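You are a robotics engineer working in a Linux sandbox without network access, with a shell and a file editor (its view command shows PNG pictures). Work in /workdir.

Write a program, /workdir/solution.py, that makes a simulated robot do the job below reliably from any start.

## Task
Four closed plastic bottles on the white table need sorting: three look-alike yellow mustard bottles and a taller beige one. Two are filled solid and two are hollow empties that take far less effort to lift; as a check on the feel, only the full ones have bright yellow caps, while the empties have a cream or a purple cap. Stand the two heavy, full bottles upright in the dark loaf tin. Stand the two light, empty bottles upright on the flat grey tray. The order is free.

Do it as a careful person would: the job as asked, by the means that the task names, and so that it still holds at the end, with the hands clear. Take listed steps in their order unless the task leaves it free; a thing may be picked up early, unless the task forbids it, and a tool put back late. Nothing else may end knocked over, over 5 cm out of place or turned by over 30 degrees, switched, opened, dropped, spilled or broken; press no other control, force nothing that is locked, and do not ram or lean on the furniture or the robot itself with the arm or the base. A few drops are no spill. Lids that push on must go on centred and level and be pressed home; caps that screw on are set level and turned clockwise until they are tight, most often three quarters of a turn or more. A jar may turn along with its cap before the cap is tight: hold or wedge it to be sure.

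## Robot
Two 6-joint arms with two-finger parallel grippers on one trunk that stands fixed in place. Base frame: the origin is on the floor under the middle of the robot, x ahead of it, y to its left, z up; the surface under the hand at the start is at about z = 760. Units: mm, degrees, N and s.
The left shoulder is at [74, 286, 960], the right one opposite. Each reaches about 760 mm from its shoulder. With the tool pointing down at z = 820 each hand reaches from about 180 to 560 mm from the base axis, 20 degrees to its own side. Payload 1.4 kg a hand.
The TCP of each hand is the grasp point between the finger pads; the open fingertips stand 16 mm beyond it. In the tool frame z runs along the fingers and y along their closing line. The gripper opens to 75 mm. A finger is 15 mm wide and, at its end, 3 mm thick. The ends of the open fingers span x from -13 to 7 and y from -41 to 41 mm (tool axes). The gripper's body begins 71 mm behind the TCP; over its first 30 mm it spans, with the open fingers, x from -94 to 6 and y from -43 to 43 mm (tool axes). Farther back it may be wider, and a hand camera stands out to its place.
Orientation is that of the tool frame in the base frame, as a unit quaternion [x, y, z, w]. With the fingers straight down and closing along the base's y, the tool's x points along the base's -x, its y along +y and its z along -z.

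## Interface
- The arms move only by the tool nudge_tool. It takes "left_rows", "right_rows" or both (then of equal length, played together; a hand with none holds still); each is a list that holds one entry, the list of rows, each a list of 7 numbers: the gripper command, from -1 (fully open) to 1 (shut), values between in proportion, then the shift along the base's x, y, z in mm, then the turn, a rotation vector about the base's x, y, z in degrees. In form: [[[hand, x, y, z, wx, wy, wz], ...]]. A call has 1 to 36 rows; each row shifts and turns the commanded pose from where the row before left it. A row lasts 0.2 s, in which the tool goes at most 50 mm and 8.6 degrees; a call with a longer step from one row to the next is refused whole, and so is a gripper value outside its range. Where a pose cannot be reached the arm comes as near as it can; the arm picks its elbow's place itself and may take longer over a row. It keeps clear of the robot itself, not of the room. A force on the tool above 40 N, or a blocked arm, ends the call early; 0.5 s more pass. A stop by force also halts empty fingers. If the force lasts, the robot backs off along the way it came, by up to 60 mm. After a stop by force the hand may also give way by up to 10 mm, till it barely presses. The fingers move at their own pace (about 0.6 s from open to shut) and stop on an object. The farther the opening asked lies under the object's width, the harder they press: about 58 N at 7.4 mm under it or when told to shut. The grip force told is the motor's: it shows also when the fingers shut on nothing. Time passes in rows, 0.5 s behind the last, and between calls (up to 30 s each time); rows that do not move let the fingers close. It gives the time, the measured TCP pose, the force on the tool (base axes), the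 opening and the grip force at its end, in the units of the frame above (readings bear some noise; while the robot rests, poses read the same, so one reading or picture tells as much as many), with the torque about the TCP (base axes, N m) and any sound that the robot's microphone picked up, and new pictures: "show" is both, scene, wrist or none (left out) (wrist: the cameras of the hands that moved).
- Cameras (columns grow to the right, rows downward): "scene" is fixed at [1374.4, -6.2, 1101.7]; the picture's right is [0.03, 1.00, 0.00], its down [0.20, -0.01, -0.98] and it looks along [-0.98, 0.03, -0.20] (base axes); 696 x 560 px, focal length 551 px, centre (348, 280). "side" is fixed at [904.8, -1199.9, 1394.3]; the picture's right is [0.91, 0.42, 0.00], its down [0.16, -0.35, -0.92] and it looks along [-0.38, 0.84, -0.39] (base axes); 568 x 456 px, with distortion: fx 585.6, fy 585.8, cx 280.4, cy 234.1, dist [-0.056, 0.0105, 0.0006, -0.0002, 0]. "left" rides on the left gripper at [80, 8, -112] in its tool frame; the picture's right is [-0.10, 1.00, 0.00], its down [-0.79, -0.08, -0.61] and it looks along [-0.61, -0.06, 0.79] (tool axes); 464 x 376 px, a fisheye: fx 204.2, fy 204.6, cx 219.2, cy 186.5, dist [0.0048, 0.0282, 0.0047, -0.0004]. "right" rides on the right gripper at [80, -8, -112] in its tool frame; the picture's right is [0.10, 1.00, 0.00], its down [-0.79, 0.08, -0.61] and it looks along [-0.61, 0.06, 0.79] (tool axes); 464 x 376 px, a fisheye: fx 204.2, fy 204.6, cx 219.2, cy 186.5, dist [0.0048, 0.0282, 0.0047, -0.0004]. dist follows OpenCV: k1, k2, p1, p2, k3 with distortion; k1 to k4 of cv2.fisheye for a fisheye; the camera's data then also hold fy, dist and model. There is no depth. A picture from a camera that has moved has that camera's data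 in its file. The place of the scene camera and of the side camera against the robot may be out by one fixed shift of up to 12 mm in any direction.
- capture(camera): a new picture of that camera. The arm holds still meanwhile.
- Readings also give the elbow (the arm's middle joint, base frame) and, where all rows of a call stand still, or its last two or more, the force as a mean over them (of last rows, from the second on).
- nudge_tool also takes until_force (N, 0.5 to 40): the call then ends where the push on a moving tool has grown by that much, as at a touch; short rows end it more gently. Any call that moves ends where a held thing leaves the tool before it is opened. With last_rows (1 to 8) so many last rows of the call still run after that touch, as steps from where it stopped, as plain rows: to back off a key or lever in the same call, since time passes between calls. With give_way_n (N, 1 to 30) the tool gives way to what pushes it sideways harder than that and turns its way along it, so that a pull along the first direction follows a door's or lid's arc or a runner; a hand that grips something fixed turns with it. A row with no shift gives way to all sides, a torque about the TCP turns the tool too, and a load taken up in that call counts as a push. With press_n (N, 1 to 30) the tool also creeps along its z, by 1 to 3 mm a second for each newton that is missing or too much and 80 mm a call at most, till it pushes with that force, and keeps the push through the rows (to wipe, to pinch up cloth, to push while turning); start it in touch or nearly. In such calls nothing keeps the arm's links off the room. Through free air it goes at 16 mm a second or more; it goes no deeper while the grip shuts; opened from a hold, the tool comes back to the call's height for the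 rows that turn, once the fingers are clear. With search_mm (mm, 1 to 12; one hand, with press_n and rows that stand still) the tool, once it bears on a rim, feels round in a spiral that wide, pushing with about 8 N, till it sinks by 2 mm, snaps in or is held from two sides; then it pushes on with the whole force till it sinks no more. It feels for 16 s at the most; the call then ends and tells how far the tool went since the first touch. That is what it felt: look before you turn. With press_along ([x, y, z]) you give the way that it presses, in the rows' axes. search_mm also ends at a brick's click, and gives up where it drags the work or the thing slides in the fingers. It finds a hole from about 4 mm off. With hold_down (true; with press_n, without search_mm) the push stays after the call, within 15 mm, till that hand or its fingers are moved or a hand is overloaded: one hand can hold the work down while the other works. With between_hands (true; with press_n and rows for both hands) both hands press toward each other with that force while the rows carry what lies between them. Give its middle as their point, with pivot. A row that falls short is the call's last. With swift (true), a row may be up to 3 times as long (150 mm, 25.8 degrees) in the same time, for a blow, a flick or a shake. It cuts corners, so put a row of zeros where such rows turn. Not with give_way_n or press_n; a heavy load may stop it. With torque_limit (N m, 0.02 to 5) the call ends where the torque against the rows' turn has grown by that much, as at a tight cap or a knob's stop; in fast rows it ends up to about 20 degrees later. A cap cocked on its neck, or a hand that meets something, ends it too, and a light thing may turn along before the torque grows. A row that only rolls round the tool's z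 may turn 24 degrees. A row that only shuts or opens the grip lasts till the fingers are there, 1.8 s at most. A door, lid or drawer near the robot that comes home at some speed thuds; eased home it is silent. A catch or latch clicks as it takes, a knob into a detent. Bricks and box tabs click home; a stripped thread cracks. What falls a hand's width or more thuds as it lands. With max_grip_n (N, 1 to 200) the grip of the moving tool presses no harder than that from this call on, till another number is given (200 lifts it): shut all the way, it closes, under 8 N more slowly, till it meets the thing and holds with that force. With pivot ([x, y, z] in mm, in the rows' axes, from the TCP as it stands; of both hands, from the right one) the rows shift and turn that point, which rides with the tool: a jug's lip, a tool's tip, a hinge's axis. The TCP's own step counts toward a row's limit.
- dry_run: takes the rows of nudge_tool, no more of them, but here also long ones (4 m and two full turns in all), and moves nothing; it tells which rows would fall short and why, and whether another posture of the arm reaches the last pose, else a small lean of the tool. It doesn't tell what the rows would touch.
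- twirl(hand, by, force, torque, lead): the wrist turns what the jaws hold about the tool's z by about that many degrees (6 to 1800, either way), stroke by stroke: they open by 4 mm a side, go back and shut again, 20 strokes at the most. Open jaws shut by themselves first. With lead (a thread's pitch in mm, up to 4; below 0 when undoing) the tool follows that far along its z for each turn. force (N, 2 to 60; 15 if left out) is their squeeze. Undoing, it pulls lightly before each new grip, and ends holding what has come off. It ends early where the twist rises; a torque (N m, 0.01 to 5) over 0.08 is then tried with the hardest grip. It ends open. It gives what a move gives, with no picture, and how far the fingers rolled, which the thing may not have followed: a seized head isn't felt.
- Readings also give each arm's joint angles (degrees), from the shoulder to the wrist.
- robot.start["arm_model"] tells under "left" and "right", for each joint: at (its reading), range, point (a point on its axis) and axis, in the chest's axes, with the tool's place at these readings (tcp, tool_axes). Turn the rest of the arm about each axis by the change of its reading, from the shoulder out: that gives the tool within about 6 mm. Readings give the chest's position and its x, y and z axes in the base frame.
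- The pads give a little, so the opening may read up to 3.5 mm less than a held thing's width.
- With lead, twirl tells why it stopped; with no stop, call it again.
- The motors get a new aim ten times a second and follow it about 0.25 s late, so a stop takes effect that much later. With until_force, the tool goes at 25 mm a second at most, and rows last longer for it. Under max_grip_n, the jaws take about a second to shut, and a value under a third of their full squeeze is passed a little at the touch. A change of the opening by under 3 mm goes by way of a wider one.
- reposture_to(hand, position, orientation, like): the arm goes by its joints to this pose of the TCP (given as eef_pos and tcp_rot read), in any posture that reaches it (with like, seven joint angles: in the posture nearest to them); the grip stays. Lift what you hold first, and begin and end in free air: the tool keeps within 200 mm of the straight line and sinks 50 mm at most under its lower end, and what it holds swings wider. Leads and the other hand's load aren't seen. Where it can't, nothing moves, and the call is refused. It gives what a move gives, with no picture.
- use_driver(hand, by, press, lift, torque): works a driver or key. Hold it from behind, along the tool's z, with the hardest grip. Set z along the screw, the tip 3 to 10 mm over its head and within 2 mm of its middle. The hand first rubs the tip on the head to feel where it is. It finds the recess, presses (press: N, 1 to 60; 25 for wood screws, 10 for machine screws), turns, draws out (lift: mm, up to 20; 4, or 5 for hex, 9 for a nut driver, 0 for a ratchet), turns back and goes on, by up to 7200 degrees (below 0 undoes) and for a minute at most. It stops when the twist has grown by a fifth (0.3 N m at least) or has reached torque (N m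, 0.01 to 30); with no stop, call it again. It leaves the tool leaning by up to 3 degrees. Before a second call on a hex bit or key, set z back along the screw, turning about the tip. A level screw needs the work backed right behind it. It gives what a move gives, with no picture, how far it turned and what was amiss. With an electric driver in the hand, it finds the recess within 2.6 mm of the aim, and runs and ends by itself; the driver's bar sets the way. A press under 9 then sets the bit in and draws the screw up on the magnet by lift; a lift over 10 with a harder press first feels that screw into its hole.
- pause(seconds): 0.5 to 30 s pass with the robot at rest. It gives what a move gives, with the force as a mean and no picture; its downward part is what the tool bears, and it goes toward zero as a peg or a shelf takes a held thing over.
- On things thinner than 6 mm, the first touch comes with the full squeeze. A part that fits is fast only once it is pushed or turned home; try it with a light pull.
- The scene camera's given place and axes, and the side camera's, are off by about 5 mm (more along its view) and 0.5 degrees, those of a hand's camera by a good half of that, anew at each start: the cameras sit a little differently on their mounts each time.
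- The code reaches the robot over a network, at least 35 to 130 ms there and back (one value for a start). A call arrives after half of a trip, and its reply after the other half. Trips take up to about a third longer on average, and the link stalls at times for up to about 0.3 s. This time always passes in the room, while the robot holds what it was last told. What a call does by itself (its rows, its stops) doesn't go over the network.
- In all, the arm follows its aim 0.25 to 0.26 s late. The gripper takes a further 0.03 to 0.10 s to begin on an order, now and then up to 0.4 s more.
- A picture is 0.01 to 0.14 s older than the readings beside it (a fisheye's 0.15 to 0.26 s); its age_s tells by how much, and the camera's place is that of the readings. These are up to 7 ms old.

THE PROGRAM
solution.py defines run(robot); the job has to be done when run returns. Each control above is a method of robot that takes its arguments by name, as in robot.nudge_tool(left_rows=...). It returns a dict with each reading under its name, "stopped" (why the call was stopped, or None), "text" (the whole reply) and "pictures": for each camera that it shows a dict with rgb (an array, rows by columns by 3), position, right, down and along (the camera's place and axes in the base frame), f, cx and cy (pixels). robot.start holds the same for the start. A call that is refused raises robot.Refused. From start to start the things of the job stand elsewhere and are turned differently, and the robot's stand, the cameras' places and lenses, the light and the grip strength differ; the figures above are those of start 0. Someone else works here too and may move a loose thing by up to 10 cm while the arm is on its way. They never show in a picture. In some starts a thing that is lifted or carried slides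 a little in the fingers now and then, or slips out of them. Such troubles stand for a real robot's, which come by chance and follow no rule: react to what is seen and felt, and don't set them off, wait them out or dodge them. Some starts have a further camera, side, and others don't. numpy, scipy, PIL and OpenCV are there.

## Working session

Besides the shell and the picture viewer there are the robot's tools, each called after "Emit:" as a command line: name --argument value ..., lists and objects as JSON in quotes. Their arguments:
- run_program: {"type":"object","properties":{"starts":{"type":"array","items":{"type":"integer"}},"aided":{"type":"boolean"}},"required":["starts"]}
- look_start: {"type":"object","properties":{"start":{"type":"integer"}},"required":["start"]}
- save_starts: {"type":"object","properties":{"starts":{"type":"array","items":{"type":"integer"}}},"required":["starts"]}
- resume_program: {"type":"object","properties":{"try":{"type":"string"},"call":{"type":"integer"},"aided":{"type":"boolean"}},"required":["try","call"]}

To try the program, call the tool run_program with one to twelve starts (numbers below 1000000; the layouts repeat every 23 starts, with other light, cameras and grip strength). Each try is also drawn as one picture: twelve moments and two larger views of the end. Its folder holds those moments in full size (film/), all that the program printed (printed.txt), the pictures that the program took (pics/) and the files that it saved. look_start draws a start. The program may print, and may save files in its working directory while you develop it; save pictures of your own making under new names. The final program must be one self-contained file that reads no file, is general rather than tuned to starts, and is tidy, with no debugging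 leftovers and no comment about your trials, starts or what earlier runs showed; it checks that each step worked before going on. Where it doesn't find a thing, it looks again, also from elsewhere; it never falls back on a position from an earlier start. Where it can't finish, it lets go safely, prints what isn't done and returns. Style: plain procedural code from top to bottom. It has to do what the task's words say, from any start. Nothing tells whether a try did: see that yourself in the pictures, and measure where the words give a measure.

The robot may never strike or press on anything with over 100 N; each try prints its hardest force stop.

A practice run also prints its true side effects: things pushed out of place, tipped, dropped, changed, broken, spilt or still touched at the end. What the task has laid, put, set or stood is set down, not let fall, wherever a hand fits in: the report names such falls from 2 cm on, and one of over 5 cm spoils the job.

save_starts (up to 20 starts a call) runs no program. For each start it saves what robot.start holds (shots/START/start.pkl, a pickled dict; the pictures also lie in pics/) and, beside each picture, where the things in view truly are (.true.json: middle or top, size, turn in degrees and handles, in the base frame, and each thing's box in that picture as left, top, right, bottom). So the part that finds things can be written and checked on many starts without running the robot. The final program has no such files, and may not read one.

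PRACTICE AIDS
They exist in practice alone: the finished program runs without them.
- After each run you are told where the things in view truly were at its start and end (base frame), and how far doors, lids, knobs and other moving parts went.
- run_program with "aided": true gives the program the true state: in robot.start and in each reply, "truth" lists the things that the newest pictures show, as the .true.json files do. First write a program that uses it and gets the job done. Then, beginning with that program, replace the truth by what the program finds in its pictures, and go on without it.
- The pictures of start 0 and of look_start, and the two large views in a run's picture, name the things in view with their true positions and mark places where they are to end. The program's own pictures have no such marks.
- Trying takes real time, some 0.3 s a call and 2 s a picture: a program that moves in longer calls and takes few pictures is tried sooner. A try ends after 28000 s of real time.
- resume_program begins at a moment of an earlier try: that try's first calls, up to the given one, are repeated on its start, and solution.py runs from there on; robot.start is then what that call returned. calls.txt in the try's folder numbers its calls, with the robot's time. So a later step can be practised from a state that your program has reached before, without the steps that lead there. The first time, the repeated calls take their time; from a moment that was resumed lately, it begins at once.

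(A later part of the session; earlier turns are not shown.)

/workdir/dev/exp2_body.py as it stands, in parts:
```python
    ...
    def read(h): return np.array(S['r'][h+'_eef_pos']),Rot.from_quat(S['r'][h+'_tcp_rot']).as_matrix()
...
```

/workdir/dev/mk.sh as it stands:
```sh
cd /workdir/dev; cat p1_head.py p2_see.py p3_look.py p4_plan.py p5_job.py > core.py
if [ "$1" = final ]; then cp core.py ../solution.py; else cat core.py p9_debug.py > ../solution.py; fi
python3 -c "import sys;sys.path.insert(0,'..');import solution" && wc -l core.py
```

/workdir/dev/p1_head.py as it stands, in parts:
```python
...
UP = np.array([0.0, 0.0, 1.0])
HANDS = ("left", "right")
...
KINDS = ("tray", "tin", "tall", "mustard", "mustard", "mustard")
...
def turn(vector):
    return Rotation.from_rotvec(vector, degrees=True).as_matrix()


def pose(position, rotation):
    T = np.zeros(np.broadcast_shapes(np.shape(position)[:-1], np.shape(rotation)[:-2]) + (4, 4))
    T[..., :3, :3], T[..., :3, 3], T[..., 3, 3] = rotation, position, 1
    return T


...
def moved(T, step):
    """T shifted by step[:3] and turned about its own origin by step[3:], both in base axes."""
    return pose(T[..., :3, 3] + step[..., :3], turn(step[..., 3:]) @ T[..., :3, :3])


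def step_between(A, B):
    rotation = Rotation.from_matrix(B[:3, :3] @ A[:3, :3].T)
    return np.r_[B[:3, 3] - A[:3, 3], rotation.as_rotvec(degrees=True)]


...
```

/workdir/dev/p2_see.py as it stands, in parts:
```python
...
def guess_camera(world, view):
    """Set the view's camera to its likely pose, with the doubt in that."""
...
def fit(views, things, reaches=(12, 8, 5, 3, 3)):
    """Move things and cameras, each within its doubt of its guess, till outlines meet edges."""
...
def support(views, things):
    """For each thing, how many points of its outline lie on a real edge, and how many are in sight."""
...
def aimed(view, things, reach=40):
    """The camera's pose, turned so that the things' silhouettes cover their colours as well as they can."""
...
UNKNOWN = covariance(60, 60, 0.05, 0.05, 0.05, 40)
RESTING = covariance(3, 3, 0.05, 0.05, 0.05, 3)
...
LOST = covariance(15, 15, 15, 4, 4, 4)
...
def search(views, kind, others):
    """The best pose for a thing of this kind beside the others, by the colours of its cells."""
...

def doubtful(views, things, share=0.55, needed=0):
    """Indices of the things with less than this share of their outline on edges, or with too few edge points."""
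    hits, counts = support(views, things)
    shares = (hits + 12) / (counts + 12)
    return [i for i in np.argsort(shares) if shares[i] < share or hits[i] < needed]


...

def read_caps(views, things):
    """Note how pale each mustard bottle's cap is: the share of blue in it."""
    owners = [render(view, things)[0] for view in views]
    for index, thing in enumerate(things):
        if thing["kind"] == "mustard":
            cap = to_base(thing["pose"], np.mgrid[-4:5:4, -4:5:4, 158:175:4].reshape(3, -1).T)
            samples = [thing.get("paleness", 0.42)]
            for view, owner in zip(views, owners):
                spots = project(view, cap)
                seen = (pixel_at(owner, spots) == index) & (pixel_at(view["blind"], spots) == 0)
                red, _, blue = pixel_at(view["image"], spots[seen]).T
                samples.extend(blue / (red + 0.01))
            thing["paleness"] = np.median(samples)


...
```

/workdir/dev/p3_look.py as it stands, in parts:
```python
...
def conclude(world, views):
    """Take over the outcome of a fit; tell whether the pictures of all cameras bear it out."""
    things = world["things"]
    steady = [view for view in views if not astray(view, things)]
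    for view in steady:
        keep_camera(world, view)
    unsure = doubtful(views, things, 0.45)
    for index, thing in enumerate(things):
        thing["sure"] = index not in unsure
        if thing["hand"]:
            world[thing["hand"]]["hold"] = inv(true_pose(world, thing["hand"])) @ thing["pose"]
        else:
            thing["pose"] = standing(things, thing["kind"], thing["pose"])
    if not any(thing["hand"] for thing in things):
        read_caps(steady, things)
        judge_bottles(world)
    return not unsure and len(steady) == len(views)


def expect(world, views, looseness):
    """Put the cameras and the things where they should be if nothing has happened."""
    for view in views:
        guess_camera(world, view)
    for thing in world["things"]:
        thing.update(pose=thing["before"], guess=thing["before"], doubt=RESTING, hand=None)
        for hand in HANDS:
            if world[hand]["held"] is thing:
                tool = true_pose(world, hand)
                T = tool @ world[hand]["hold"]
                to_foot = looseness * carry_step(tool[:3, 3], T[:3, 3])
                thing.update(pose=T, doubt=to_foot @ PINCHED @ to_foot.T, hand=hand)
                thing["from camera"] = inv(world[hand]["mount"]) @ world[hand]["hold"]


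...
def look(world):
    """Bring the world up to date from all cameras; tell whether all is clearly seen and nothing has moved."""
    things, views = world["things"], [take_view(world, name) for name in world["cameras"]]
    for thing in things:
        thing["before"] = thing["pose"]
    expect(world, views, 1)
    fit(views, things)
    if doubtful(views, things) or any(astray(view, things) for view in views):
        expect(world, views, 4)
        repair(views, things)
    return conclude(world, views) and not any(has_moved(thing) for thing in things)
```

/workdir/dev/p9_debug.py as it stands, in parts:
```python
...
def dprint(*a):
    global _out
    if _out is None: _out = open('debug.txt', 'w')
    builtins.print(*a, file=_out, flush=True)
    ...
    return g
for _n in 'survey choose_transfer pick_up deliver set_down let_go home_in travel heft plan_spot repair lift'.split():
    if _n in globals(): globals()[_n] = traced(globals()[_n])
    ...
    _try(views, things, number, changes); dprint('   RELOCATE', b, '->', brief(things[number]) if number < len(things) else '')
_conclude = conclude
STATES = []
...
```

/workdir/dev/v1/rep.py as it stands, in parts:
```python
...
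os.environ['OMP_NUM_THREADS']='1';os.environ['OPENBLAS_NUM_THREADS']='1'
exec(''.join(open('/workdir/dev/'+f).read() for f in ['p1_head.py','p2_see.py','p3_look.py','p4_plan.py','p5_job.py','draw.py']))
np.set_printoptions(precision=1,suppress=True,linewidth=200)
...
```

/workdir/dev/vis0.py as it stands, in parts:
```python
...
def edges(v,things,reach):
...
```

```bash
cd /workdir/dev && python3 - <<'EOF'
import re
s=open('p2_see.py').read()
a=s.index('def doubtful(');b=s.index('def read_caps(')
new='''def doubtful(views, things, share, needed=0):
    """Indices of the things with less than this share of their outline on edges, or with too few edge points."""
    hits, counts = support(views, things)
    return list(np.nonzero((hits + 12 < share * (counts + 12)) | (hits < needed))[0])


def astray(view, things, share):
    """Whether a hand's picture as a whole has less than this share of the outlines on edges."""
    hits, counts = support([view], things)
    return view["name"] in HANDS and hits.sum() + 12 < share * (counts.sum() + 12)


def explanations(views, things):
    """Changes, each to one of the fitted things or views, that might make the outlines match better."""
    suspects = doubtful(views, things, 0.7, 40)
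    for index, thing in enumerate(things):
        step = step_between(thing["guess"], thing["pose"])
        if index in suspects or step @ inv(thing["doubt"]) @ step > 4:
            if thing["hand"]:
                yield index, {"doubt": 16 * thing["doubt"]}
                continue
            found = search(views, thing["kind"], things[:index] + things[index + 1:])
            for T in [thing["pose"]] + [found @ pose([0, 0, 0], turn(yaw * UP)) for yaw in (0, 45, 90, 135)]:
                yield index, {"pose": T, "guess": T, "doubt": UNKNOWN}
    for number, view in enumerate(views, len(things)):
        if astray(view, things, 0.65):
            starts = [moved(view["guess"], shift) for shift in 18 * np.r_[np.eye(6)[:3], -np.eye(6)[:3], [[0] * 6]]]
            for T in [view["pose"]] + [aimed(dict(view, pose=start), things) for start in starts]:
                yield number, {"pose": T, "doubt": LOST}


def trial(views, things, number, change):
    """Fit copies of the things and views after a change to one; give the copies and how well they match."""
    items = [dict(item) for item in things + views]
    items[number].update(change)
    fit(items[len(things):], items[:len(things)])
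    hits, counts = support(items[len(things):], items[:len(things)])
    return items, (hits - 0.4 * counts).sum()


def settle(views, things):
    """Fit the things and views, and adopt one explanation after another while that makes them match better."""
    outcome, best = trial(views, things, 0, {})
    for _ in range(6):
        options = [(*trial(views, things, number, change), number)
                   for number, change in explanations(outcome[len(things):], outcome[:len(things)])]
        if max([match for _, match, _ in options], default=best) < best + 10:
            break
        outcome, best, number = max(options, key=lambda option: option[1])
        (things + views)[number].update(outcome[number])
    for item, fitted in zip(things + views, outcome):
        item.update(fitted)


def find_all(views):
    """All six things from scratch, while the hands' cameras are still only roughly known."""
    things = []
    for kind in KINDS:
        found = search(views, kind, things)
        things.append({"kind": kind, "pose": found, "guess": found, "doubt": UNKNOWN, "hand": None, "tries": 0})
        if len(things) >= 3:
            for view in views:
                if view["name"] in HANDS:
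                    view["pose"] = aimed(view, things)
            fit(views, things, (12, 8, 5))
    fit(views, things, (20, 14, 8))
    settle(views, things)
    return things


'''
open('p2_see.py','w').write(s[:a]+new+s[b:])
s=open('p3_look.py').read()
s=s.replace("if not astray(view, things)]","if not astray(view, things, 0.5)]")
s=s.replace("def expect(world, views, looseness):","def expect(world):")
s=s.replace('''    """Put the cameras and the things where they should be if nothing has happened."""
    for view in views:
        guess_camera(world, view)
    for thing in world["things"]:
        thing.update(pose=thing["before"], guess=thing["before"], doubt=RESTING, hand=None)
''','''    """Guess that the things are where they were, or where the hand that holds one has taken it."""
    for thing in world["things"]:
        thing.update(before=thing["pose"], guess=thing["pose"], doubt=RESTING, hand=None)
''')
s=s.replace("to_foot = looseness * carry_step","to_foot = carry_step")
a=s.index('    for thing in things:\n        thing["before"]');b=s.index('    return conclude(world, views) and')
s=s[:a]+"    expect(world)\n    settle(views, things)\n"+s[b:]
open('p3_look.py','w').write(s)
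EOF
tail -32 p3_look.py; time python3 t23.py
```

```text
    if not any(thing["hand"] for thing in things):
        read_caps(steady, things)
        judge_bottles(world)
    return not unsure and len(steady) == len(views)


def expect(world):
    """Guess that the things are where they were, or where the hand that holds one has taken it."""
    for thing in world["things"]:
        thing.update(before=thing["pose"], guess=thing["pose"], doubt=RESTING, hand=None)
        for hand in HANDS:
            if world[hand]["held"] is thing:
                tool = true_pose(world, hand)
                T = tool @ world[hand]["hold"]
                to_foot = carry_step(tool[:3, 3], T[:3, 3])
                thing.update(pose=T, doubt=to_foot @ PINCHED @ to_foot.T, hand=hand)
                thing["from camera"] = inv(world[hand]["mount"]) @ world[hand]["hold"]


def has_moved(thing):
    step = step_between(thing["before"], thing["pose"])
    return not thing["hand"] and (norm(step[:3]) > 12 or norm(step[3:]) > 12)


def look(world):
    """Bring the world up to date from all cameras; tell whether all is clearly seen and nothing has moved."""
    things, views = world["things"], [take_view(world, name) for name in world["cameras"]]
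    expect(world)
    settle(views, things)
    return conclude(world, views) and not any(has_moved(thing) for thing in things)


8/0 True [82 91 89 93 81 85] 8s | True [-3.3 -2.5 -5.5 -0.4  0.5 -0.1] 0.9s [False, True, False, True]
8/1 True [76 84 85 89 90 83] 8s | True [11.3  0.1  1.9 -0.6 -0.1  0.3] 1.0s [False, True, False, True]
8/2 True [74 86 81 93 86 92] 9s | True [ 3.4 -3.6  0.3 -0.6 -0.3 -0.1] 1.3s [False, True, False, True]
8/3 True [80 80 91 94 90 79] 9s | True [ 0.9 -1.2 -2.  -0.5  0.2  0.1] 1.2s [False, True, False, True]
8/4 True [82 91 78 91 91 96] 8s | True [ 0.6 -3.   0.3 -0.5  0.2 -0.1] 1.0s [False, True, True, False]
8/5 True [77 92 86 92 89 89] 8s | True [-3.9  1.6 -1.5 -0.5  0.3 -0.1] 0.9s [False, True, True, False]
8/6 True [79 91 89 92 87 86] 8s | True [ 2.9 -6.7  1.4 -0.9  0.3 -0.2] 1.3s [False, True, False, True]
8/7 True [73 88 86 92 78 91] 8s | True [-4.9  2.2 -4.4 -0.1  0.5 -0. ] 1.2s [False, False, True, True]
9/8 True [83 84 88 90 91 85] 10s | True [ 0.1 -2.8 -0.2 -0.7  0.1 -0. ] 1.5s [False, True, False, True]
9/9 True [83 98 87 87 87 82] 10s | True [ 3.7 -3.  -0.3 -0.8  0.1 -0.2] 1.4s [False, True, False, True]
9/10 True [76 91 79 83 78 88] 11s | True [ 0.9 -0.   0.4 -0.3 -0.1 -0.1] 1.2s [False, True, False, True]
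9/11 True [84 75 85 88 87 95] 10s | True [-5.7  4.6 -3.6 -0.5  0.1  0.1] 5.8s [False, False, True, True]
9/12 True [67 90 92 91 86 89] 16s | True [ 1.7  1.7 -1.2 -0.5  0.  -0.1] 1.4s [False, True, False, True]
9/13 True [72 78 88 92 91 87] 10s | True [  2.8 -14.5  -5.2  -1.5   1.4   0.6] 1.4s [False, False, True, True]
9/14 True [78 98 84 92 87 84] 10s | True [ 0.8 -2.5 -0.1 -0.5  0.1  0.3] 1.5s [False, True, False, True]
9/15 True [84 85 83 86 86 83] 11s | True [-0.4 -1.2 -4.7 -0.1  0.4  0.1] 1.4s [False, True, True, False]
9/16 True [82 84 85 83 81 81] 11s | True [ 0.7  1.7  0.1 -0.4 -0.  -0.2] 7.6s [False, True, False, True]
9/17 True [77 94 81 88 84 89] 10s | True [-3.7  1.9 -2.3 -0.6  0.1  0.1] 1.3s [False, True, False, True]
9/18 True [78 87 84 89 86 84] 9s | True [-0.  -1.2 -1.2 -0.4  0.4 -0.1] 1.1s [False, True, True, False]
9/19 True [78 86 86 84 93 87] 9s | True [-7.6 -1.  -2.5 -0.6  0.4 -0.5] 1.0s [False, True, False, True]
real	1m58.271s
user	3m42.883s
sys	0m3.767s
```

```bash
cd /workdir/dev && time python3 t24.py 0
```

```text
120 7.216666666666667
BAD 8/3 k0 sideTrue [-47.9  -5.5   0.    0.    0.   -4.2] ret False e[7.7 1.6 1.8 1.8 2.2 1.6] y0 hand 1.5 sure [1, 1, 1, 1, 1, 1] 5s
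BAD 8/4 k-1 sideFalse [-22.   -0.  -10.7   1.9  -5.3  -0.9] ret True e[0.1 0.2 0.5 0.1 0.2 0.3] y4 hand 4.1 sure [1, 1, 1, 1, 1, 1] 9s
BAD 8/5 k-1 sideTrue [ 10.  -19.7  -3.1  -2.5  -0.4  -3.2] ret True e[0.  0.  0.2 0.4 0.5 0.1] y1 hand 9.4 sure [1, 1, 1, 1, 1, 1] 12s
BAD 9/8 k0 sideTrue [-1.7 35.5  0.   0.   0.  12.9] ret False e[4.2 0.6 0.6 0.5 0.6 0.6] y0 hand 0.6 sure [1, 1, 1, 1, 1, 1] 4s
BAD 9/9 k2 sideFalse [ 77.4 -42.1   0.    0.    0.   -5.9] ret False e[0.1 0.3 0.3 0.3 0.3 0.2] y10 hand 0.7 sure [1, 1, 1, 1, 1, 1] 11s
BAD 9/9 k4 sideFalse [ -1.8 -40.4   0.    0.    0.   -6. ] ret False e[1.5 3.3 2.4 3.  8.2 4.4] y4 hand 7.3 sure [1, 1, 1, 1, 1, 1] 10s
BAD 9/10 k-1 sideFalse [-22.4  -5.1  12.2   2.5   1.6  -0.6] ret True e[0.5 1.5 0.8 1.4 0.2 1.2] y2 hand 7.3 sure [1, 1, 1, 1, 1, 1] 1s
BAD 9/11 k-1 sideTrue [ -9.8  -5.6 -14.3  -3.7   0.1   2.2] ret True e[0.2 0.6 1.1 0.2 0.7 0.4] y2 hand 5.3 sure [1, 1, 1, 1, 1, 1] 4s
BAD 9/14 k-1 sideFalse [  1.8   6.9 -19.9   1.5  -1.7   2. ] ret True e[0.1 0.6 3.7 3.5 1.8 0.2] y1 hand 5.7 sure [1, 1, 1, 1, 1, 1] 1s
BAD 9/16 k2 sideTrue [-13.4  18.7   0.    0.    0.   27.3] ret False e[0.1 0.1 0.1 0.  0.  0.1] y9 hand 0.4 sure [1, 1, 1, 1, 1, 1] 9s
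BAD 9/16 k2 sideTrue [ 55.3 -70.1   0.    0.    0.    8.2] ret False e[0.1 0.1 0.1 0.  0.  0.1] y9 hand 0.4 sure [1, 1, 1, 1, 1, 1] 16s
real	9m25.484s
user	17m40.399s
sys	0m3.589s
```

```bash
cd /workdir/dev && sh mk.sh
```

```text
Traceback (most recent call last):
  File "<string>", line 1, in <module>
    import sys;sys.path.insert(0,'..');import solution
                                       ^^^^^^^^^^^^^^^
  File "/workdir/dev/../solution.py", line 1217, in <module>
    _try = try_changes
           ^^^^^^^^^^^
NameError: name 'try_changes' is not defined
```

Emit:
run_program --starts '[9,13,15,18,20,21,22,32]' --aided true

```text
start 9: the program crashed; ended at 0 s after 0 calls; force stops 0; side effects: none; picture: runs/010_start9/film.png
truly, at the start (base frame, mm): cleanser bottle middle [470.0, 10.0, 881.0], turned -147.0 degrees; object tray middle [613.0, -245.0, 771.0], turned -95.0 degrees; mild mustard bottle middle [527.0, 209.0, 840.0], turned -141.0 degrees; loaf tin top [417.0, 435.0, 764.0], turned -76.0 degrees; mustard bottle middle [661.0, 344.0, 840.0], turned -16.0 degrees; honey mustard bottle middle [706.0, 115.0, 840.0], turned -63.0 degrees; cleanser cap middle [470.0, 10.0, 995.0], turned -147.0 degrees; nozzle cap middle [527.0, 209.0, 929.0], turned -141.0 degrees; loaf tin middle [417.0, 435.0, 795.0], turned -76.0 degrees; nozzle cap middle [706.0, 115.0, 929.0], turned -63.0 degrees; nozzle cap middle [661.0, 344.0, 929.0], turned -16.0 degrees
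truly, at the end (base frame, mm): cleanser bottle middle [470.0, 10.0, 881.0], turned -147.0 degrees; object tray middle [613.0, -245.0, 771.0], turned -95.0 degrees; mild mustard bottle middle [527.0, 209.0, 840.0], turned -141.0 degrees; loaf tin top [417.0, 435.0, 764.0], turned -76.0 degrees; mustard bottle middle [661.0, 344.0, 840.0], turned -16.0 degrees; honey mustard bottle middle [706.0, 115.0, 840.0], turned -63.0 degrees; cleanser cap middle [470.0, 10.0, 995.0], turned -147.0 degrees; nozzle cap middle [527.0, 209.0, 929.0], turned -141.0 degrees; loaf tin middle [417.0, 435.0, 795.0], turned -76.0 degrees; nozzle cap middle [706.0, 115.0, 929.0], turned -63.0 degrees; nozzle cap middle [661.0, 344.0, 929.0], turned -16.0 degrees
Traceback (most recent call last):
  File "solution.py", line 1217, in <module>
    _try = try_changes
           ^^^^^^^^^^^
NameError: name 'try_changes' is not defined

start 13: the program crashed; ended at 0 s after 0 calls; force stops 0; side effects: none; picture: runs/010_start13/film.png
truly, at the start (base frame, mm): cleanser bottle middle [517.0, 73.0, 881.0], turned -106.0 degrees; object tray middle [455.0, -202.0, 771.0], turned -78.0 degrees; mild mustard bottle middle [424.0, 155.0, 840.0], turned 105.0 degrees; loaf tin top [518.0, 573.0, 764.0], turned 140.0 degrees; mustard bottle middle [570.0, 227.0, 840.0], turned -59.0 degrees; honey mustard bottle middle [669.0, 138.0, 840.0], turned 75.0 degrees; nozzle cap middle [424.0, 155.0, 929.0], turned 105.0 degrees; cleanser cap middle [517.0, 73.0, 995.0], turned -106.0 degrees; nozzle cap middle [570.0, 227.0, 929.0], turned -59.0 degrees; nozzle cap middle [669.0, 138.0, 929.0], turned 75.0 degrees; loaf tin middle [518.0, 573.0, 795.0], turned 140.0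 degrees
truly, at the end (base frame, mm): cleanser bottle middle [517.0, 73.0, 881.0], turned -106.0 degrees; object tray middle [455.0, -202.0, 771.0], turned -78.0 degrees; mild mustard bottle middle [424.0, 155.0, 840.0], turned 105.0 degrees; loaf tin top [518.0, 573.0, 764.0], turned 140.0 degrees; mustard bottle middle [570.0, 227.0, 840.0], turned -59.0 degrees; honey mustard bottle middle [669.0, 138.0, 840.0], turned 75.0 degrees; nozzle cap middle [424.0, 155.0, 929.0], turned 105.0 degrees; cleanser cap middle [517.0, 73.0, 995.0], turned -106.0 degrees; nozzle cap middle [570.0, 227.0, 929.0], turned -59.0 degrees; nozzle cap middle [669.0, 138.0, 929.0], turned 75.0 degrees; loaf tin middle [518.0, 573.0, 795.0], turned 140.0 degrees
Traceback (most recent call last):
  File "solution.py", line 1217, in <module>
    _try = try_changes
           ^^^^^^^^^^^
NameError: name 'try_changes' is not defined

start 15: the program crashed; ended at 0 s after 0 calls; force stops 0; side effects: none; picture: runs/010_start15/film.png
truly, at the start (base frame, mm): cleanser bottle middle [515.0, 25.0, 881.0], turned 129.0 degrees; object tray middle [437.0, -292.0, 771.0], turned -100.0 degrees; mild mustard bottle middle [395.0, 63.0, 840.0], turned 15.0 degrees; loaf tin top [570.0, 323.0, 764.0], turned 2.0 degrees; mustard bottle middle [579.0, 185.0, 840.0], turned 51.0 degrees; honey mustard bottle middle [614.0, 38.0, 840.0], turned -85.0 degrees; nozzle cap middle [395.0, 63.0, 929.0], turned 15.0 degrees; cleanser cap middle [515.0, 25.0, 995.0], turned 129.0 degrees; nozzle cap middle [579.0, 185.0, 929.0], turned 51.0 degrees; nozzle cap middle [614.0, 38.0, 929.0], turned -85.0 degrees; loaf tin middle [570.0, 323.0, 795.0], turned 2.0 degrees
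truly, at the end (base frame, mm): cleanser bottle middle [515.0, 25.0, 881.0], turned 129.0 degrees; object tray middle [437.0, -292.0, 771.0], turned -100.0 degrees; mild mustard bottle middle [395.0, 63.0, 840.0], turned 15.0 degrees; loaf tin top [570.0, 323.0, 764.0], turned 2.0 degrees; mustard bottle middle [579.0, 185.0, 840.0], turned 51.0 degrees; honey mustard bottle middle [614.0, 38.0, 840.0], turned -85.0 degrees; nozzle cap middle [395.0, 63.0, 929.0], turned 15.0 degrees; cleanser cap middle [515.0, 25.0, 995.0], turned 129.0 degrees; nozzle cap middle [579.0, 185.0, 929.0], turned 51.0 degrees; nozzle cap middle [614.0, 38.0, 929.0], turned -85.0 degrees; loaf tin middle [570.0, 323.0, 795.0], turned 2.0 degrees
Traceback (most recent call last):
  File "solution.py", line 1217, in <module>
    _try = try_changes
           ^^^^^^^^^^^
NameError: name 'try_changes' is not defined

start 18: the program crashed; ended at 0 s after 0 calls; force stops 0; side effects: none; picture: runs/010_start18/film.png
truly, at the start (base frame, mm): cleanser bottle middle [497.0, -28.0, 881.0], turned -61.0 degrees; object tray middle [488.0, -355.0, 771.0], turned -118.0 degrees; mild mustard bottle middle [379.0, 91.0, 840.0], turned 155.0 degrees; loaf tin top [425.0, 305.0, 764.0], turned 82.0 degrees; mustard bottle middle [625.0, 84.0, 840.0], turned 32.0 degrees; honey mustard bottle middle [782.0, -47.0, 840.0], turned -117.0 degrees; nozzle cap middle [379.0, 91.0, 929.0], turned 155.0 degrees; cleanser cap middle [497.0, -28.0, 995.0], turned -61.0 degrees; loaf tin middle [425.0, 305.0, 795.0], turned 82.0 degrees; nozzle cap middle [625.0, 84.0, 929.0], turned 32.0 degrees
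truly, at the end (base frame, mm): cleanser bottle middle [497.0, -28.0, 881.0], turned -61.0 degrees; object tray middle [488.0, -355.0, 771.0], turned -118.0 degrees; mild mustard bottle middle [379.0, 91.0, 840.0], turned 155.0 degrees; loaf tin top [425.0, 305.0, 764.0], turned 82.0 degrees; mustard bottle middle [625.0, 84.0, 840.0], turned 32.0 degrees; honey mustard bottle middle [782.0, -47.0, 840.0], turned -117.0 degrees; nozzle cap middle [379.0, 91.0, 929.0], turned 155.0 degrees; cleanser cap middle [497.0, -28.0, 995.0], turned -61.0 degrees; loaf tin middle [425.0, 305.0, 795.0], turned 82.0 degrees; nozzle cap middle [625.0, 84.0, 929.0], turned 32.0 degrees
Traceback (most recent call last):
  File "solution.py", line 1217, in <module>
    _try = try_changes
           ^^^^^^^^^^^
NameError: name 'try_changes' is not defined

start 20: the program crashed; ended at 0 s after 0 calls; force stops 0; side effects: none; picture: runs/010_start20/film.png
truly, at the start (base frame, mm): cleanser bottle middle [416.0, -21.0, 881.0], turned -95.0 degrees; object tray middle [554.0, -353.0, 771.0], turned -126.0 degrees; mild mustard bottle middle [409.0, 132.0, 840.0], turned 40.0 degrees; loaf tin top [509.0, 423.0, 764.0], turned 80.0 degrees; mustard bottle middle [542.0, 129.0, 840.0], turned -93.0 degrees; honey mustard bottle middle [629.0, 28.0, 840.0], turned -71.0 degrees; nozzle cap middle [409.0, 132.0, 929.0], turned 40.0 degrees; cleanser cap middle [416.0, -21.0, 995.0], turned -95.0 degrees; nozzle cap middle [542.0, 129.0, 929.0], turned -93.0 degrees; nozzle cap middle [629.0, 28.0, 929.0], turned -71.0 degrees; loaf tin middle [509.0, 423.0, 795.0], turned 80.0 degrees
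truly, at the end (base frame, mm): cleanser bottle middle [416.0, -21.0, 881.0], turned -95.0 degrees; object tray middle [554.0, -353.0, 771.0], turned -126.0 degrees; mild mustard bottle middle [409.0, 132.0, 840.0], turned 40.0 degrees; loaf tin top [509.0, 423.0, 764.0], turned 80.0 degrees; mustard bottle middle [542.0, 129.0, 840.0], turned -93.0 degrees; honey mustard bottle middle [629.0, 28.0, 840.0], turned -71.0 degrees; nozzle cap middle [409.0, 132.0, 929.0], turned 40.0 degrees; cleanser cap middle [416.0, -21.0, 995.0], turned -95.0 degrees; nozzle cap middle [542.0, 129.0, 929.0], turned -93.0 degrees; nozzle cap middle [629.0, 28.0, 929.0], turned -71.0 degrees; loaf tin middle [509.0, 423.0, 795.0], turned 80.0 degrees
Traceback (most recent call last):
  File "solution.py", line 1217, in <module>
    _try = try_changes
           ^^^^^^^^^^^
NameError: name 'try_changes' is not defined

start 21: the program crashed; ended at 0 s after 0 calls; force stops 0; side effects: none; picture: runs/010_start21/film.png
truly, at the start (base frame, mm): cleanser bottle middle [550.0, -70.0, 881.0], turned 42.0 degrees; object tray middle [544.0, -399.0, 771.0], turned -28.0 degrees; mild mustard bottle middle [377.0, 20.0, 840.0], turned -72.0 degrees; loaf tin top [498.0, 333.0, 764.0], turned 178.0 degrees; mustard bottle middle [661.0, 95.0, 840.0], turned -165.0 degrees; honey mustard bottle middle [724.0, -60.0, 840.0], turned 19.0 degrees; nozzle cap middle [377.0, 20.0, 929.0], turned -72.0 degrees; cleanser cap middle [550.0, -70.0, 995.0], turned 42.0 degrees; nozzle cap middle [661.0, 95.0, 929.0], turned -165.0 degrees; loaf tin middle [498.0, 333.0, 795.0], turned 178.0 degrees
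truly, at the end (base frame, mm): cleanser bottle middle [550.0, -70.0, 881.0], turned 42.0 degrees; object tray middle [544.0, -399.0, 771.0], turned -28.0 degrees; mild mustard bottle middle [377.0, 20.0, 840.0], turned -72.0 degrees; loaf tin top [498.0, 333.0, 764.0], turned 178.0 degrees; mustard bottle middle [661.0, 95.0, 840.0], turned -165.0 degrees; honey mustard bottle middle [724.0, -60.0, 840.0], turned 19.0 degrees; nozzle cap middle [377.0, 20.0, 929.0], turned -72.0 degrees; cleanser cap middle [550.0, -70.0, 995.0], turned 42.0 degrees; nozzle cap middle [661.0, 95.0, 929.0], turned -165.0 degrees; loaf tin middle [498.0, 333.0, 795.0], turned 178.0 degrees
Traceback (most recent call last):
  File "solution.py", line 1217, in <module>
    _try = try_changes
           ^^^^^^^^^^^
NameError: name 'try_changes' is not defined

start 22: the program crashed; ended at 0 s after 0 calls; force stops 0; side effects: none; picture: runs/010_start22/film.png
truly, at the start (base frame, mm): cleanser bottle middle [461.0, 48.0, 881.0], turned 148.0 degrees; object tray middle [633.0, -242.0, 771.0], turned 176.0 degrees; mild mustard bottle middle [547.0, 151.0, 840.0], turned 176.0 degrees; loaf tin top [667.0, 423.0, 764.0], turned -92.0 degrees; mustard bottle middle [478.0, 259.0, 840.0], turned -128.0 degrees; honey mustard bottle middle [624.0, 14.0, 840.0], turned 3.0 degrees; cleanser cap middle [461.0, 48.0, 995.0], turned 148.0 degrees; nozzle cap middle [478.0, 259.0, 929.0], turned -128.0 degrees; nozzle cap middle [547.0, 151.0, 929.0], turned 176.0 degrees; nozzle cap middle [624.0, 14.0, 929.0], turned 3.0 degrees
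truly, at the end (base frame, mm): cleanser bottle middle [461.0, 48.0, 881.0], turned 148.0 degrees; object tray middle [633.0, -242.0, 771.0], turned 176.0 degrees; mild mustard bottle middle [547.0, 151.0, 840.0], turned 176.0 degrees; loaf tin top [667.0, 423.0, 764.0], turned -92.0 degrees; mustard bottle middle [478.0, 259.0, 840.0], turned -128.0 degrees; honey mustard bottle middle [624.0, 14.0, 840.0], turned 3.0 degrees; cleanser cap middle [461.0, 48.0, 995.0], turned 148.0 degrees; nozzle cap middle [478.0, 259.0, 929.0], turned -128.0 degrees; nozzle cap middle [547.0, 151.0, 929.0], turned 176.0 degrees; nozzle cap middle [624.0, 14.0, 929.0], turned 3.0 degrees
Traceback (most recent call last):
  File "solution.py", line 1217, in <module>
    _try = try_changes
           ^^^^^^^^^^^
NameError: name 'try_changes' is not defined

start 32: the program crashed; ended at 0 s after 0 calls; force stops 0; side effects: none; picture: runs/010_start32/film.png
truly, at the start (base frame, mm): cleanser bottle middle [470.0, 10.0, 881.0], turned -147.0 degrees; object tray middle [613.0, -245.0, 771.0], turned -95.0 degrees; mild mustard bottle middle [527.0, 209.0, 840.0], turned -141.0 degrees; loaf tin top [417.0, 435.0, 764.0], turned -76.0 degrees; mustard bottle middle [661.0, 344.0, 840.0], turned -16.0 degrees; honey mustard bottle middle [706.0, 115.0, 840.0], turned -63.0 degrees; cleanser cap middle [470.0, 10.0, 995.0], turned -147.0 degrees; nozzle cap middle [527.0, 209.0, 929.0], turned -141.0 degrees; loaf tin middle [417.0, 435.0, 795.0], turned -76.0 degrees; nozzle cap middle [661.0, 344.0, 929.0], turned -16.0 degrees; nozzle cap middle [706.0, 115.0, 929.0], turned -63.0 degrees
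truly, at the end (base frame, mm): cleanser bottle middle [470.0, 10.0, 881.0], turned -147.0 degrees; object tray middle [613.0, -245.0, 771.0], turned -95.0 degrees; mild mustard bottle middle [527.0, 209.0, 840.0], turned -141.0 degrees; loaf tin top [417.0, 435.0, 764.0], turned -76.0 degrees; mustard bottle middle [661.0, 344.0, 840.0], turned -16.0 degrees; honey mustard bottle middle [706.0, 115.0, 840.0], turned -63.0 degrees; cleanser cap middle [470.0, 10.0, 995.0], turned -147.0 degrees; nozzle cap middle [527.0, 209.0, 929.0], turned -141.0 degrees; loaf tin middle [417.0, 435.0, 795.0], turned -76.0 degrees; nozzle cap middle [661.0, 344.0, 929.0], turned -16.0 degrees; nozzle cap middle [706.0, 115.0, 929.0], turned -63.0 degrees
Traceback (most recent call last):
  File "solution.py", line 1217, in <module>
    _try = try_changes
           ^^^^^^^^^^^
NameError: name 'try_changes' is not defined
```

```bash
cd /workdir/dev && python3 - <<'EOF'
s=open('p9_debug.py').read()
a=s.index('_try = try_changes');b=s.index('_conclude = conclude')
s=s[:a]+'''_trial = trial
_trials = []
def trial(views, things, number, change):
    r = _trial(views, things, number, change); _trials.append((number if change else -1, r[1])); return r
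_settle = settle
def settle(views, things):
    del _trials[:]; _settle(views, things)
    if len(_trials) > 1:
        ns = sorted(set(n for n, _ in _trials))
        dprint('   TRIALS', len(_trials), {n: round(max(m for k, m in _trials if k == n)) for n in ns}, 'RELOCATE' if max(m for _, m in _trials) >= _trials[0][1] + 10 else '')
'''+s[b:]
s=s.replace(" repair lift"," lift")
open('p9_debug.py','w').write(s)
EOF
sh mk.sh
```

```text
1171 core.py
```

Emit:
run_program --starts '[9,13,15,18,20,21,22,32]' --aided true

```text
start 9: the program ran to its end; ended at 510 s after 320 calls; force stops 0; side effects: none; picture: runs/011_start9/film.png
truly, at the start (base frame, mm): cleanser bottle middle [470.0, 10.0, 881.0], turned -147.0 degrees; object tray middle [613.0, -245.0, 771.0], turned -95.0 degrees; mild mustard bottle middle [527.0, 209.0, 840.0], turned -141.0 degrees; loaf tin top [417.0, 435.0, 764.0], turned -76.0 degrees; mustard bottle middle [661.0, 344.0, 840.0], turned -16.0 degrees; honey mustard bottle middle [706.0, 115.0, 840.0], turned -63.0 degrees; cleanser cap middle [470.0, 10.0, 995.0], turned -147.0 degrees; nozzle cap middle [527.0, 209.0, 929.0], turned -141.0 degrees; loaf tin middle [417.0, 435.0, 795.0], turned -76.0 degrees; nozzle cap middle [706.0, 115.0, 929.0], turned -63.0 degrees; nozzle cap middle [661.0, 344.0, 929.0], turned -16.0 degrees
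truly, at the end (base frame, mm): cleanser bottle middle [622.0, -329.0, 885.0], turned 176.0 degrees; object tray middle [613.0, -245.0, 771.0], turned -95.0 degrees; mild mustard bottle middle [415.0, 487.0, 844.0], turned -74.0 degrees; loaf tin top [417.0, 435.0, 764.0], turned -75.0 degrees; mustard bottle middle [426.0, 386.0, 844.0], turned 74.0 degrees; honey mustard bottle middle [574.0, -170.0, 844.0], turned -95.0 degrees; nozzle cap middle [426.0, 386.0, 933.0], turned 74.0 degrees; nozzle cap middle [415.0, 487.0, 933.0], turned -74.0 degrees; cleanser cap middle [622.0, -329.0, 999.0], turned 176.0 degrees; loaf tin middle [417.0, 435.0, 795.0], turned -75.0 degrees; nozzle cap middle [574.0, -170.0, 933.0], turned -95.0 degrees
truly, parts that move: kitchen scale tare button slides from 0 (shut) to 2 (open) mm: -0 at the start, -0 to -0 on the way, -0 at the end

start 13: the program ran to its end; ended at 1042 s after 452 calls; force stops 0; side effects: none; picture: runs/011_start13/film.png
truly, at the start (base frame, mm): cleanser bottle middle [517.0, 73.0, 881.0], turned -106.0 degrees; object tray middle [455.0, -202.0, 771.0], turned -78.0 degrees; mild mustard bottle middle [424.0, 155.0, 840.0], turned 105.0 degrees; loaf tin top [518.0, 573.0, 764.0], turned 140.0 degrees; mustard bottle middle [570.0, 227.0, 840.0], turned -59.0 degrees; honey mustard bottle middle [669.0, 138.0, 840.0], turned 75.0 degrees; nozzle cap middle [424.0, 155.0, 929.0], turned 105.0 degrees; cleanser cap middle [517.0, 73.0, 995.0], turned -106.0 degrees; nozzle cap middle [570.0, 227.0, 929.0], turned -59.0 degrees; nozzle cap middle [669.0, 138.0, 929.0], turned 75.0 degrees; loaf tin middle [518.0, 573.0, 795.0], turned 140.0 degrees
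truly, at the end (base frame, mm): cleanser bottle middle [496.0, -279.0, 885.0], turned -170.0 degrees; object tray middle [455.0, -202.0, 771.0], turned -78.0 degrees; mild mustard bottle middle [472.0, 595.0, 844.0], turned 139.0 degrees; loaf tin top [518.0, 573.0, 764.0], turned 140.0 degrees; mustard bottle middle [558.0, 538.0, 844.0], turned -8.0 degrees; honey mustard bottle middle [441.0, -140.0, 844.0], turned 14.0 degrees; cleanser cap middle [496.0, -279.0, 999.0], turned -170.0 degrees; nozzle cap middle [472.0, 595.0, 933.0], turned 139.0 degrees; nozzle cap middle [441.0, -140.0, 933.0], turned 14.0 degrees; nozzle cap middle [558.0, 538.0, 933.0], turned -8.0 degrees; loaf tin middle [518.0, 573.0, 795.0], turned 140.0 degrees
truly, parts that move: scale power button slides from 0 (shut) to 2 (open) mm: -0 at the start, -0 to -0 on the way, -0 at the end; kitchen scale tare button slides from 0 (shut) to 2 (open) mm: -0 at the start, -0 to -0 on the way, -0 at the end

start 15: the program ran to its end; ended at 384 s after 310 calls; force stops 0; side effects: none; picture: runs/011_start15/film.png
truly, at the start (base frame, mm): cleanser bottle middle [515.0, 25.0, 881.0], turned 129.0 degrees; object tray middle [437.0, -292.0, 771.0], turned -100.0 degrees; mild mustard bottle middle [395.0, 63.0, 840.0], turned 15.0 degrees; loaf tin top [570.0, 323.0, 764.0], turned 2.0 degrees; mustard bottle middle [579.0, 185.0, 840.0], turned 51.0 degrees; honey mustard bottle middle [614.0, 38.0, 840.0], turned -85.0 degrees; nozzle cap middle [395.0, 63.0, 929.0], turned 15.0 degrees; cleanser cap middle [515.0, 25.0, 995.0], turned 129.0 degrees; nozzle cap middle [579.0, 185.0, 929.0], turned 51.0 degrees; nozzle cap middle [614.0, 38.0, 929.0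], turned -85.0 degrees; loaf tin middle [570.0, 323.0, 795.0], turned 2.0 degrees
truly, at the end (base frame, mm): cleanser bottle middle [488.0, -373.0, 885.0], turned 80.0 degrees; object tray middle [437.0, -292.0, 771.0], turned -100.0 degrees; mild mustard bottle middle [523.0, 320.0, 844.0], turned 25.0 degrees; loaf tin top [570.0, 323.0, 764.0], turned 2.0 degrees; mustard bottle middle [625.0, 325.0, 844.0], turned 30.0 degrees; honey mustard bottle middle [436.0, -227.0, 844.0], turned -164.0 degrees; cleanser cap middle [488.0, -373.0, 999.0], turned 80.0 degrees; nozzle cap middle [436.0, -227.0, 933.0], turned -164.0 degrees; nozzle cap middle [523.0, 320.0, 933.0], turned 25.0 degrees; nozzle cap middle [625.0, 325.0, 933.0], turned 30.0 degrees; loaf tin middle [570.0, 323.0, 795.0], turned 2.0 degrees
truly, parts that move: scale power button slides from 0 (shut) to 2 (open) mm: -0 at the start, -0 to -0 on the way, -0 at the end; kitchen scale tare button slides from 0 (shut) to 2 (open) mm: -0 at the start, -0 to -0 on the way, -0 at the end

start 18: the program ran to its end; ended at 585 s after 425 calls; force stops 0; side effects: none; picture: runs/011_start18/film.png
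truly, at the start (base frame, mm): cleanser bottle middle [497.0, -28.0, 881.0], turned -61.0 degrees; object tray middle [488.0, -355.0, 771.0], turned -118.0 degrees; mild mustard bottle middle [379.0, 91.0, 840.0], turned 155.0 degrees; loaf tin top [425.0, 305.0, 764.0], turned 82.0 degrees; mustard bottle middle [625.0, 84.0, 840.0], turned 32.0 degrees; honey mustard bottle middle [782.0, -47.0, 840.0], turned -117.0 degrees; nozzle cap middle [379.0, 91.0, 929.0], turned 155.0 degrees; cleanser cap middle [497.0, -28.0, 995.0], turned -61.0 degrees; loaf tin middle [425.0, 305.0, 795.0], turned 82.0 degrees; nozzle cap middle [625.0, 84.0, 929.0], turned 32.0 degrees
truly, at the end (base frame, mm): cleanser bottle middle [502.0, -443.0, 885.0], turned -117.0 degrees; object tray middle [488.0, -355.0, 771.0], turned -118.0 degrees; mild mustard bottle middle [425.0, 358.0, 844.0], turned -127.0 degrees; loaf tin top [425.0, 305.0, 764.0], turned 82.0 degrees; mustard bottle middle [418.0, 257.0, 844.0], turned 97.0 degrees; honey mustard bottle middle [544.0, -297.0, 844.0], turned 174.0 degrees; cleanser cap middle [502.0, -443.0, 999.0], turned -117.0 degrees; nozzle cap middle [425.0, 358.0, 933.0], turned -127.0 degrees; nozzle cap middle [418.0, 257.0, 933.0], turned 97.0 degrees; nozzle cap middle [544.0, -297.0, 933.0], turned 174.0 degrees; loaf tin middle [425.0, 305.0, 795.0], turned 82.0 degrees
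truly, parts that move: kitchen scale tare button slides from 0 (shut) to 2 (open) mm: -0 at the start, -0 to -0 on the way, -0 at the end; scale power button slides from 0 (shut) to 2 (open) mm: -0 at the start, -0 to -0 on the way, -0 at the end

start 20: the program ran to its end; ended at 424 s after 296 calls; force stops 0; side effects: none; picture: runs/011_start20/film.png
truly, at the start (base frame, mm): cleanser bottle middle [416.0, -21.0, 881.0], turned -95.0 degrees; object tray middle [554.0, -353.0, 771.0], turned -126.0 degrees; mild mustard bottle middle [409.0, 132.0, 840.0], turned 40.0 degrees; loaf tin top [509.0, 423.0, 764.0], turned 80.0 degrees; mustard bottle middle [542.0, 129.0, 840.0], turned -93.0 degrees; honey mustard bottle middle [629.0, 28.0, 840.0], turned -71.0 degrees; nozzle cap middle [409.0, 132.0, 929.0], turned 40.0 degrees; cleanser cap middle [416.0, -21.0, 995.0], turned -95.0 degrees; nozzle cap middle [542.0, 129.0, 929.0], turned -93.0 degrees; nozzle cap middle [629.0, 28.0, 929.0], turned -71.0 degrees; loaf tin middle [509.0, 423.0, 795.0], turned 80.0 degrees
truly, at the end (base frame, mm): cleanser bottle middle [546.0, -433.0, 885.0], turned -127.0 degrees; object tray middle [554.0, -353.0, 771.0], turned -126.0 degrees; mild mustard bottle middle [521.0, 474.0, 844.0], turned 110.0 degrees; loaf tin top [509.0, 423.0, 764.0], turned 80.0 degrees; mustard bottle middle [500.0, 376.0, 844.0], turned -73.0 degrees; honey mustard bottle middle [568.0, -276.0, 844.0], turned -148.0 degrees; cleanser cap middle [546.0, -433.0, 999.0], turned -127.0 degrees; nozzle cap middle [500.0, 376.0, 933.0], turned -73.0 degrees; nozzle cap middle [521.0, 474.0, 933.0], turned 110.0 degrees; nozzle cap middle [568.0,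 -276.0, 933.0], turned -148.0 degrees; loaf tin middle [509.0, 423.0, 795.0], turned 80.0 degrees
truly, parts that move: kitchen scale tare button slides from 0 (shut) to 2 (open) mm: -0 at the start, -0 to -0 on the way, -0 at the end; scale power button slides from 0 (shut) to 2 (open) mm: -0 at the start, -0 to -0 on the way, -0 at the end

start 21: the program ran to its end; ended at 385 s after 287 calls; force stops 0; side effects: none; picture: runs/011_start21/film.png
truly, at the start (base frame, mm): cleanser bottle middle [550.0, -70.0, 881.0], turned 42.0 degrees; object tray middle [544.0, -399.0, 771.0], turned -28.0 degrees; mild mustard bottle middle [377.0, 20.0, 840.0], turned -72.0 degrees; loaf tin top [498.0, 333.0, 764.0], turned 178.0 degrees; mustard bottle middle [661.0, 95.0, 840.0], turned -165.0 degrees; honey mustard bottle middle [724.0, -60.0, 840.0], turned 19.0 degrees; nozzle cap middle [377.0, 20.0, 929.0], turned -72.0 degrees; cleanser cap middle [550.0, -70.0, 995.0], turned 42.0 degrees; nozzle cap middle [661.0, 95.0, 929.0], turned -165.0 degrees; loaf tin middle [498.0, 333.0, 795.0], turned 178.0 degrees
truly, at the end (base frame, mm): cleanser bottle middle [603.0, -453.0, 885.0], turned 35.0 degrees; object tray middle [544.0, -399.0, 771.0], turned -28.0 degrees; mild mustard bottle middle [549.0, 339.0, 844.0], turned -4.0 degrees; loaf tin top [498.0, 333.0, 764.0], turned 178.0 degrees; mustard bottle middle [449.0, 336.0, 844.0], turned -148.0 degrees; honey mustard bottle middle [493.0, -359.0, 844.0], turned 39.0 degrees; nozzle cap middle [449.0, 336.0, 933.0], turned -148.0 degrees; nozzle cap middle [493.0, -359.0, 933.0], turned 39.0 degrees; nozzle cap middle [549.0, 339.0, 933.0], turned -4.0 degrees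; cleanser cap middle [603.0, -453.0, 999.0], turned 35.0 degrees; loaf tin middle [498.0, 333.0, 795.0], turned 178.0 degrees
truly, parts that move: kitchen scale tare button slides from 0 (shut) to 2 (open) mm: -0 at the start, -0 to -0 on the way, -0 at the end; scale power button slides from 0 (shut) to 2 (open) mm: -0 at the start, -0 to -0 on the way, -0 at the end

start 22: the program ran to its end; ended at 576 s after 335 calls; force stops 0; side effects: mustard spare tipped; mustard spare was dropped, not set down; picture: runs/011_start22/film.png
truly, at the start (base frame, mm): cleanser bottle middle [461.0, 48.0, 881.0], turned 148.0 degrees; object tray middle [633.0, -242.0, 771.0], turned 176.0 degrees; mild mustard bottle middle [547.0, 151.0, 840.0], turned 176.0 degrees; loaf tin top [667.0, 423.0, 764.0], turned -92.0 degrees; mustard bottle middle [478.0, 259.0, 840.0], turned -128.0 degrees; honey mustard bottle middle [624.0, 14.0, 840.0], turned 3.0 degrees; cleanser cap middle [461.0, 48.0, 995.0], turned 148.0 degrees; nozzle cap middle [478.0, 259.0, 929.0], turned -128.0 degrees; nozzle cap middle [547.0, 151.0, 929.0], turned 176.0 degrees; nozzle cap middle [624.0, 14.0, 929.0], turned 3.0 degrees
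truly, at the end (base frame, mm): cleanser bottle middle [742.0, -265.0, 885.0], turned 100.0 degrees; object tray middle [633.0, -242.0, 771.0], turned 176.0 degrees; mild mustard bottle middle [683.0, 161.0, 787.0], turned -144.0 degrees; mustard bottle middle [672.0, 476.0, 844.0], turned -61.0 degrees; honey mustard bottle middle [584.0, -240.0, 844.0], turned -60.0 degrees; nozzle cap middle [584.0, -240.0, 933.0], turned -60.0 degrees; nozzle cap middle [672.0, 476.0, 933.0], turned -61.0 degrees; cleanser cap middle [742.0, -265.0, 999.0], turned 100.0 degrees
truly, parts that move: scale power button slides from 0 (shut) to 2 (open) mm: -0 at the start, -0 to -0 on the way, -0 at the end; kitchen scale tare button slides from 0 (shut) to 2 (open) mm: -0 at the start, -0 to -0 on the way, -0 at the end
A bottle has slipped out of the left hand.
A bottle has slipped out of the left hand.
Not done: the tray, the tin and four standing bottles can't all be made out.

start 32: the program ran to its end; ended at 526 s after 281 calls; force stops 0; side effects: none; picture: runs/011_start32/film.png
truly, at the start (base frame, mm): cleanser bottle middle [470.0, 10.0, 881.0], turned -147.0 degrees; object tray middle [613.0, -245.0, 771.0], turned -95.0 degrees; mild mustard bottle middle [527.0, 209.0, 840.0], turned -141.0 degrees; loaf tin top [417.0, 435.0, 764.0], turned -76.0 degrees; mustard bottle middle [661.0, 344.0, 840.0], turned -16.0 degrees; honey mustard bottle middle [706.0, 115.0, 840.0], turned -63.0 degrees; cleanser cap middle [470.0, 10.0, 995.0], turned -147.0 degrees; nozzle cap middle [527.0, 209.0, 929.0], turned -141.0 degrees; loaf tin middle [417.0, 435.0, 795.0], turned -76.0 degrees; nozzle cap middle [661.0, 344.0, 929.0],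 turned -16.0 degrees; nozzle cap middle [706.0, 115.0, 929.0], turned -63.0 degrees
truly, at the end (base frame, mm): cleanser bottle middle [628.0, -328.0, 885.0], turned 174.0 degrees; object tray middle [613.0, -245.0, 771.0], turned -95.0 degrees; mild mustard bottle middle [413.0, 487.0, 844.0], turned -78.0 degrees; loaf tin top [417.0, 435.0, 764.0], turned -75.0 degrees; mustard bottle middle [428.0, 377.0, 844.0], turned 73.0 degrees; honey mustard bottle middle [570.0, -170.0, 844.0], turned -95.0 degrees; nozzle cap middle [428.0, 377.0, 933.0], turned 73.0 degrees; nozzle cap middle [413.0, 487.0, 933.0], turned -78.0 degrees; cleanser cap middle [628.0, -328.0, 999.0], turned 174.0 degrees; nozzle cap middle [570.0, -170.0, 933.0], turned -95.0 degrees; loaf tin middle [417.0, 435.0, 795.0], turned -75.0 degrees
truly, parts that move: scale power button slides from 0 (shut) to 2 (open) mm: -0 at the start, -0 to -0 on the way, -0 at the end
```

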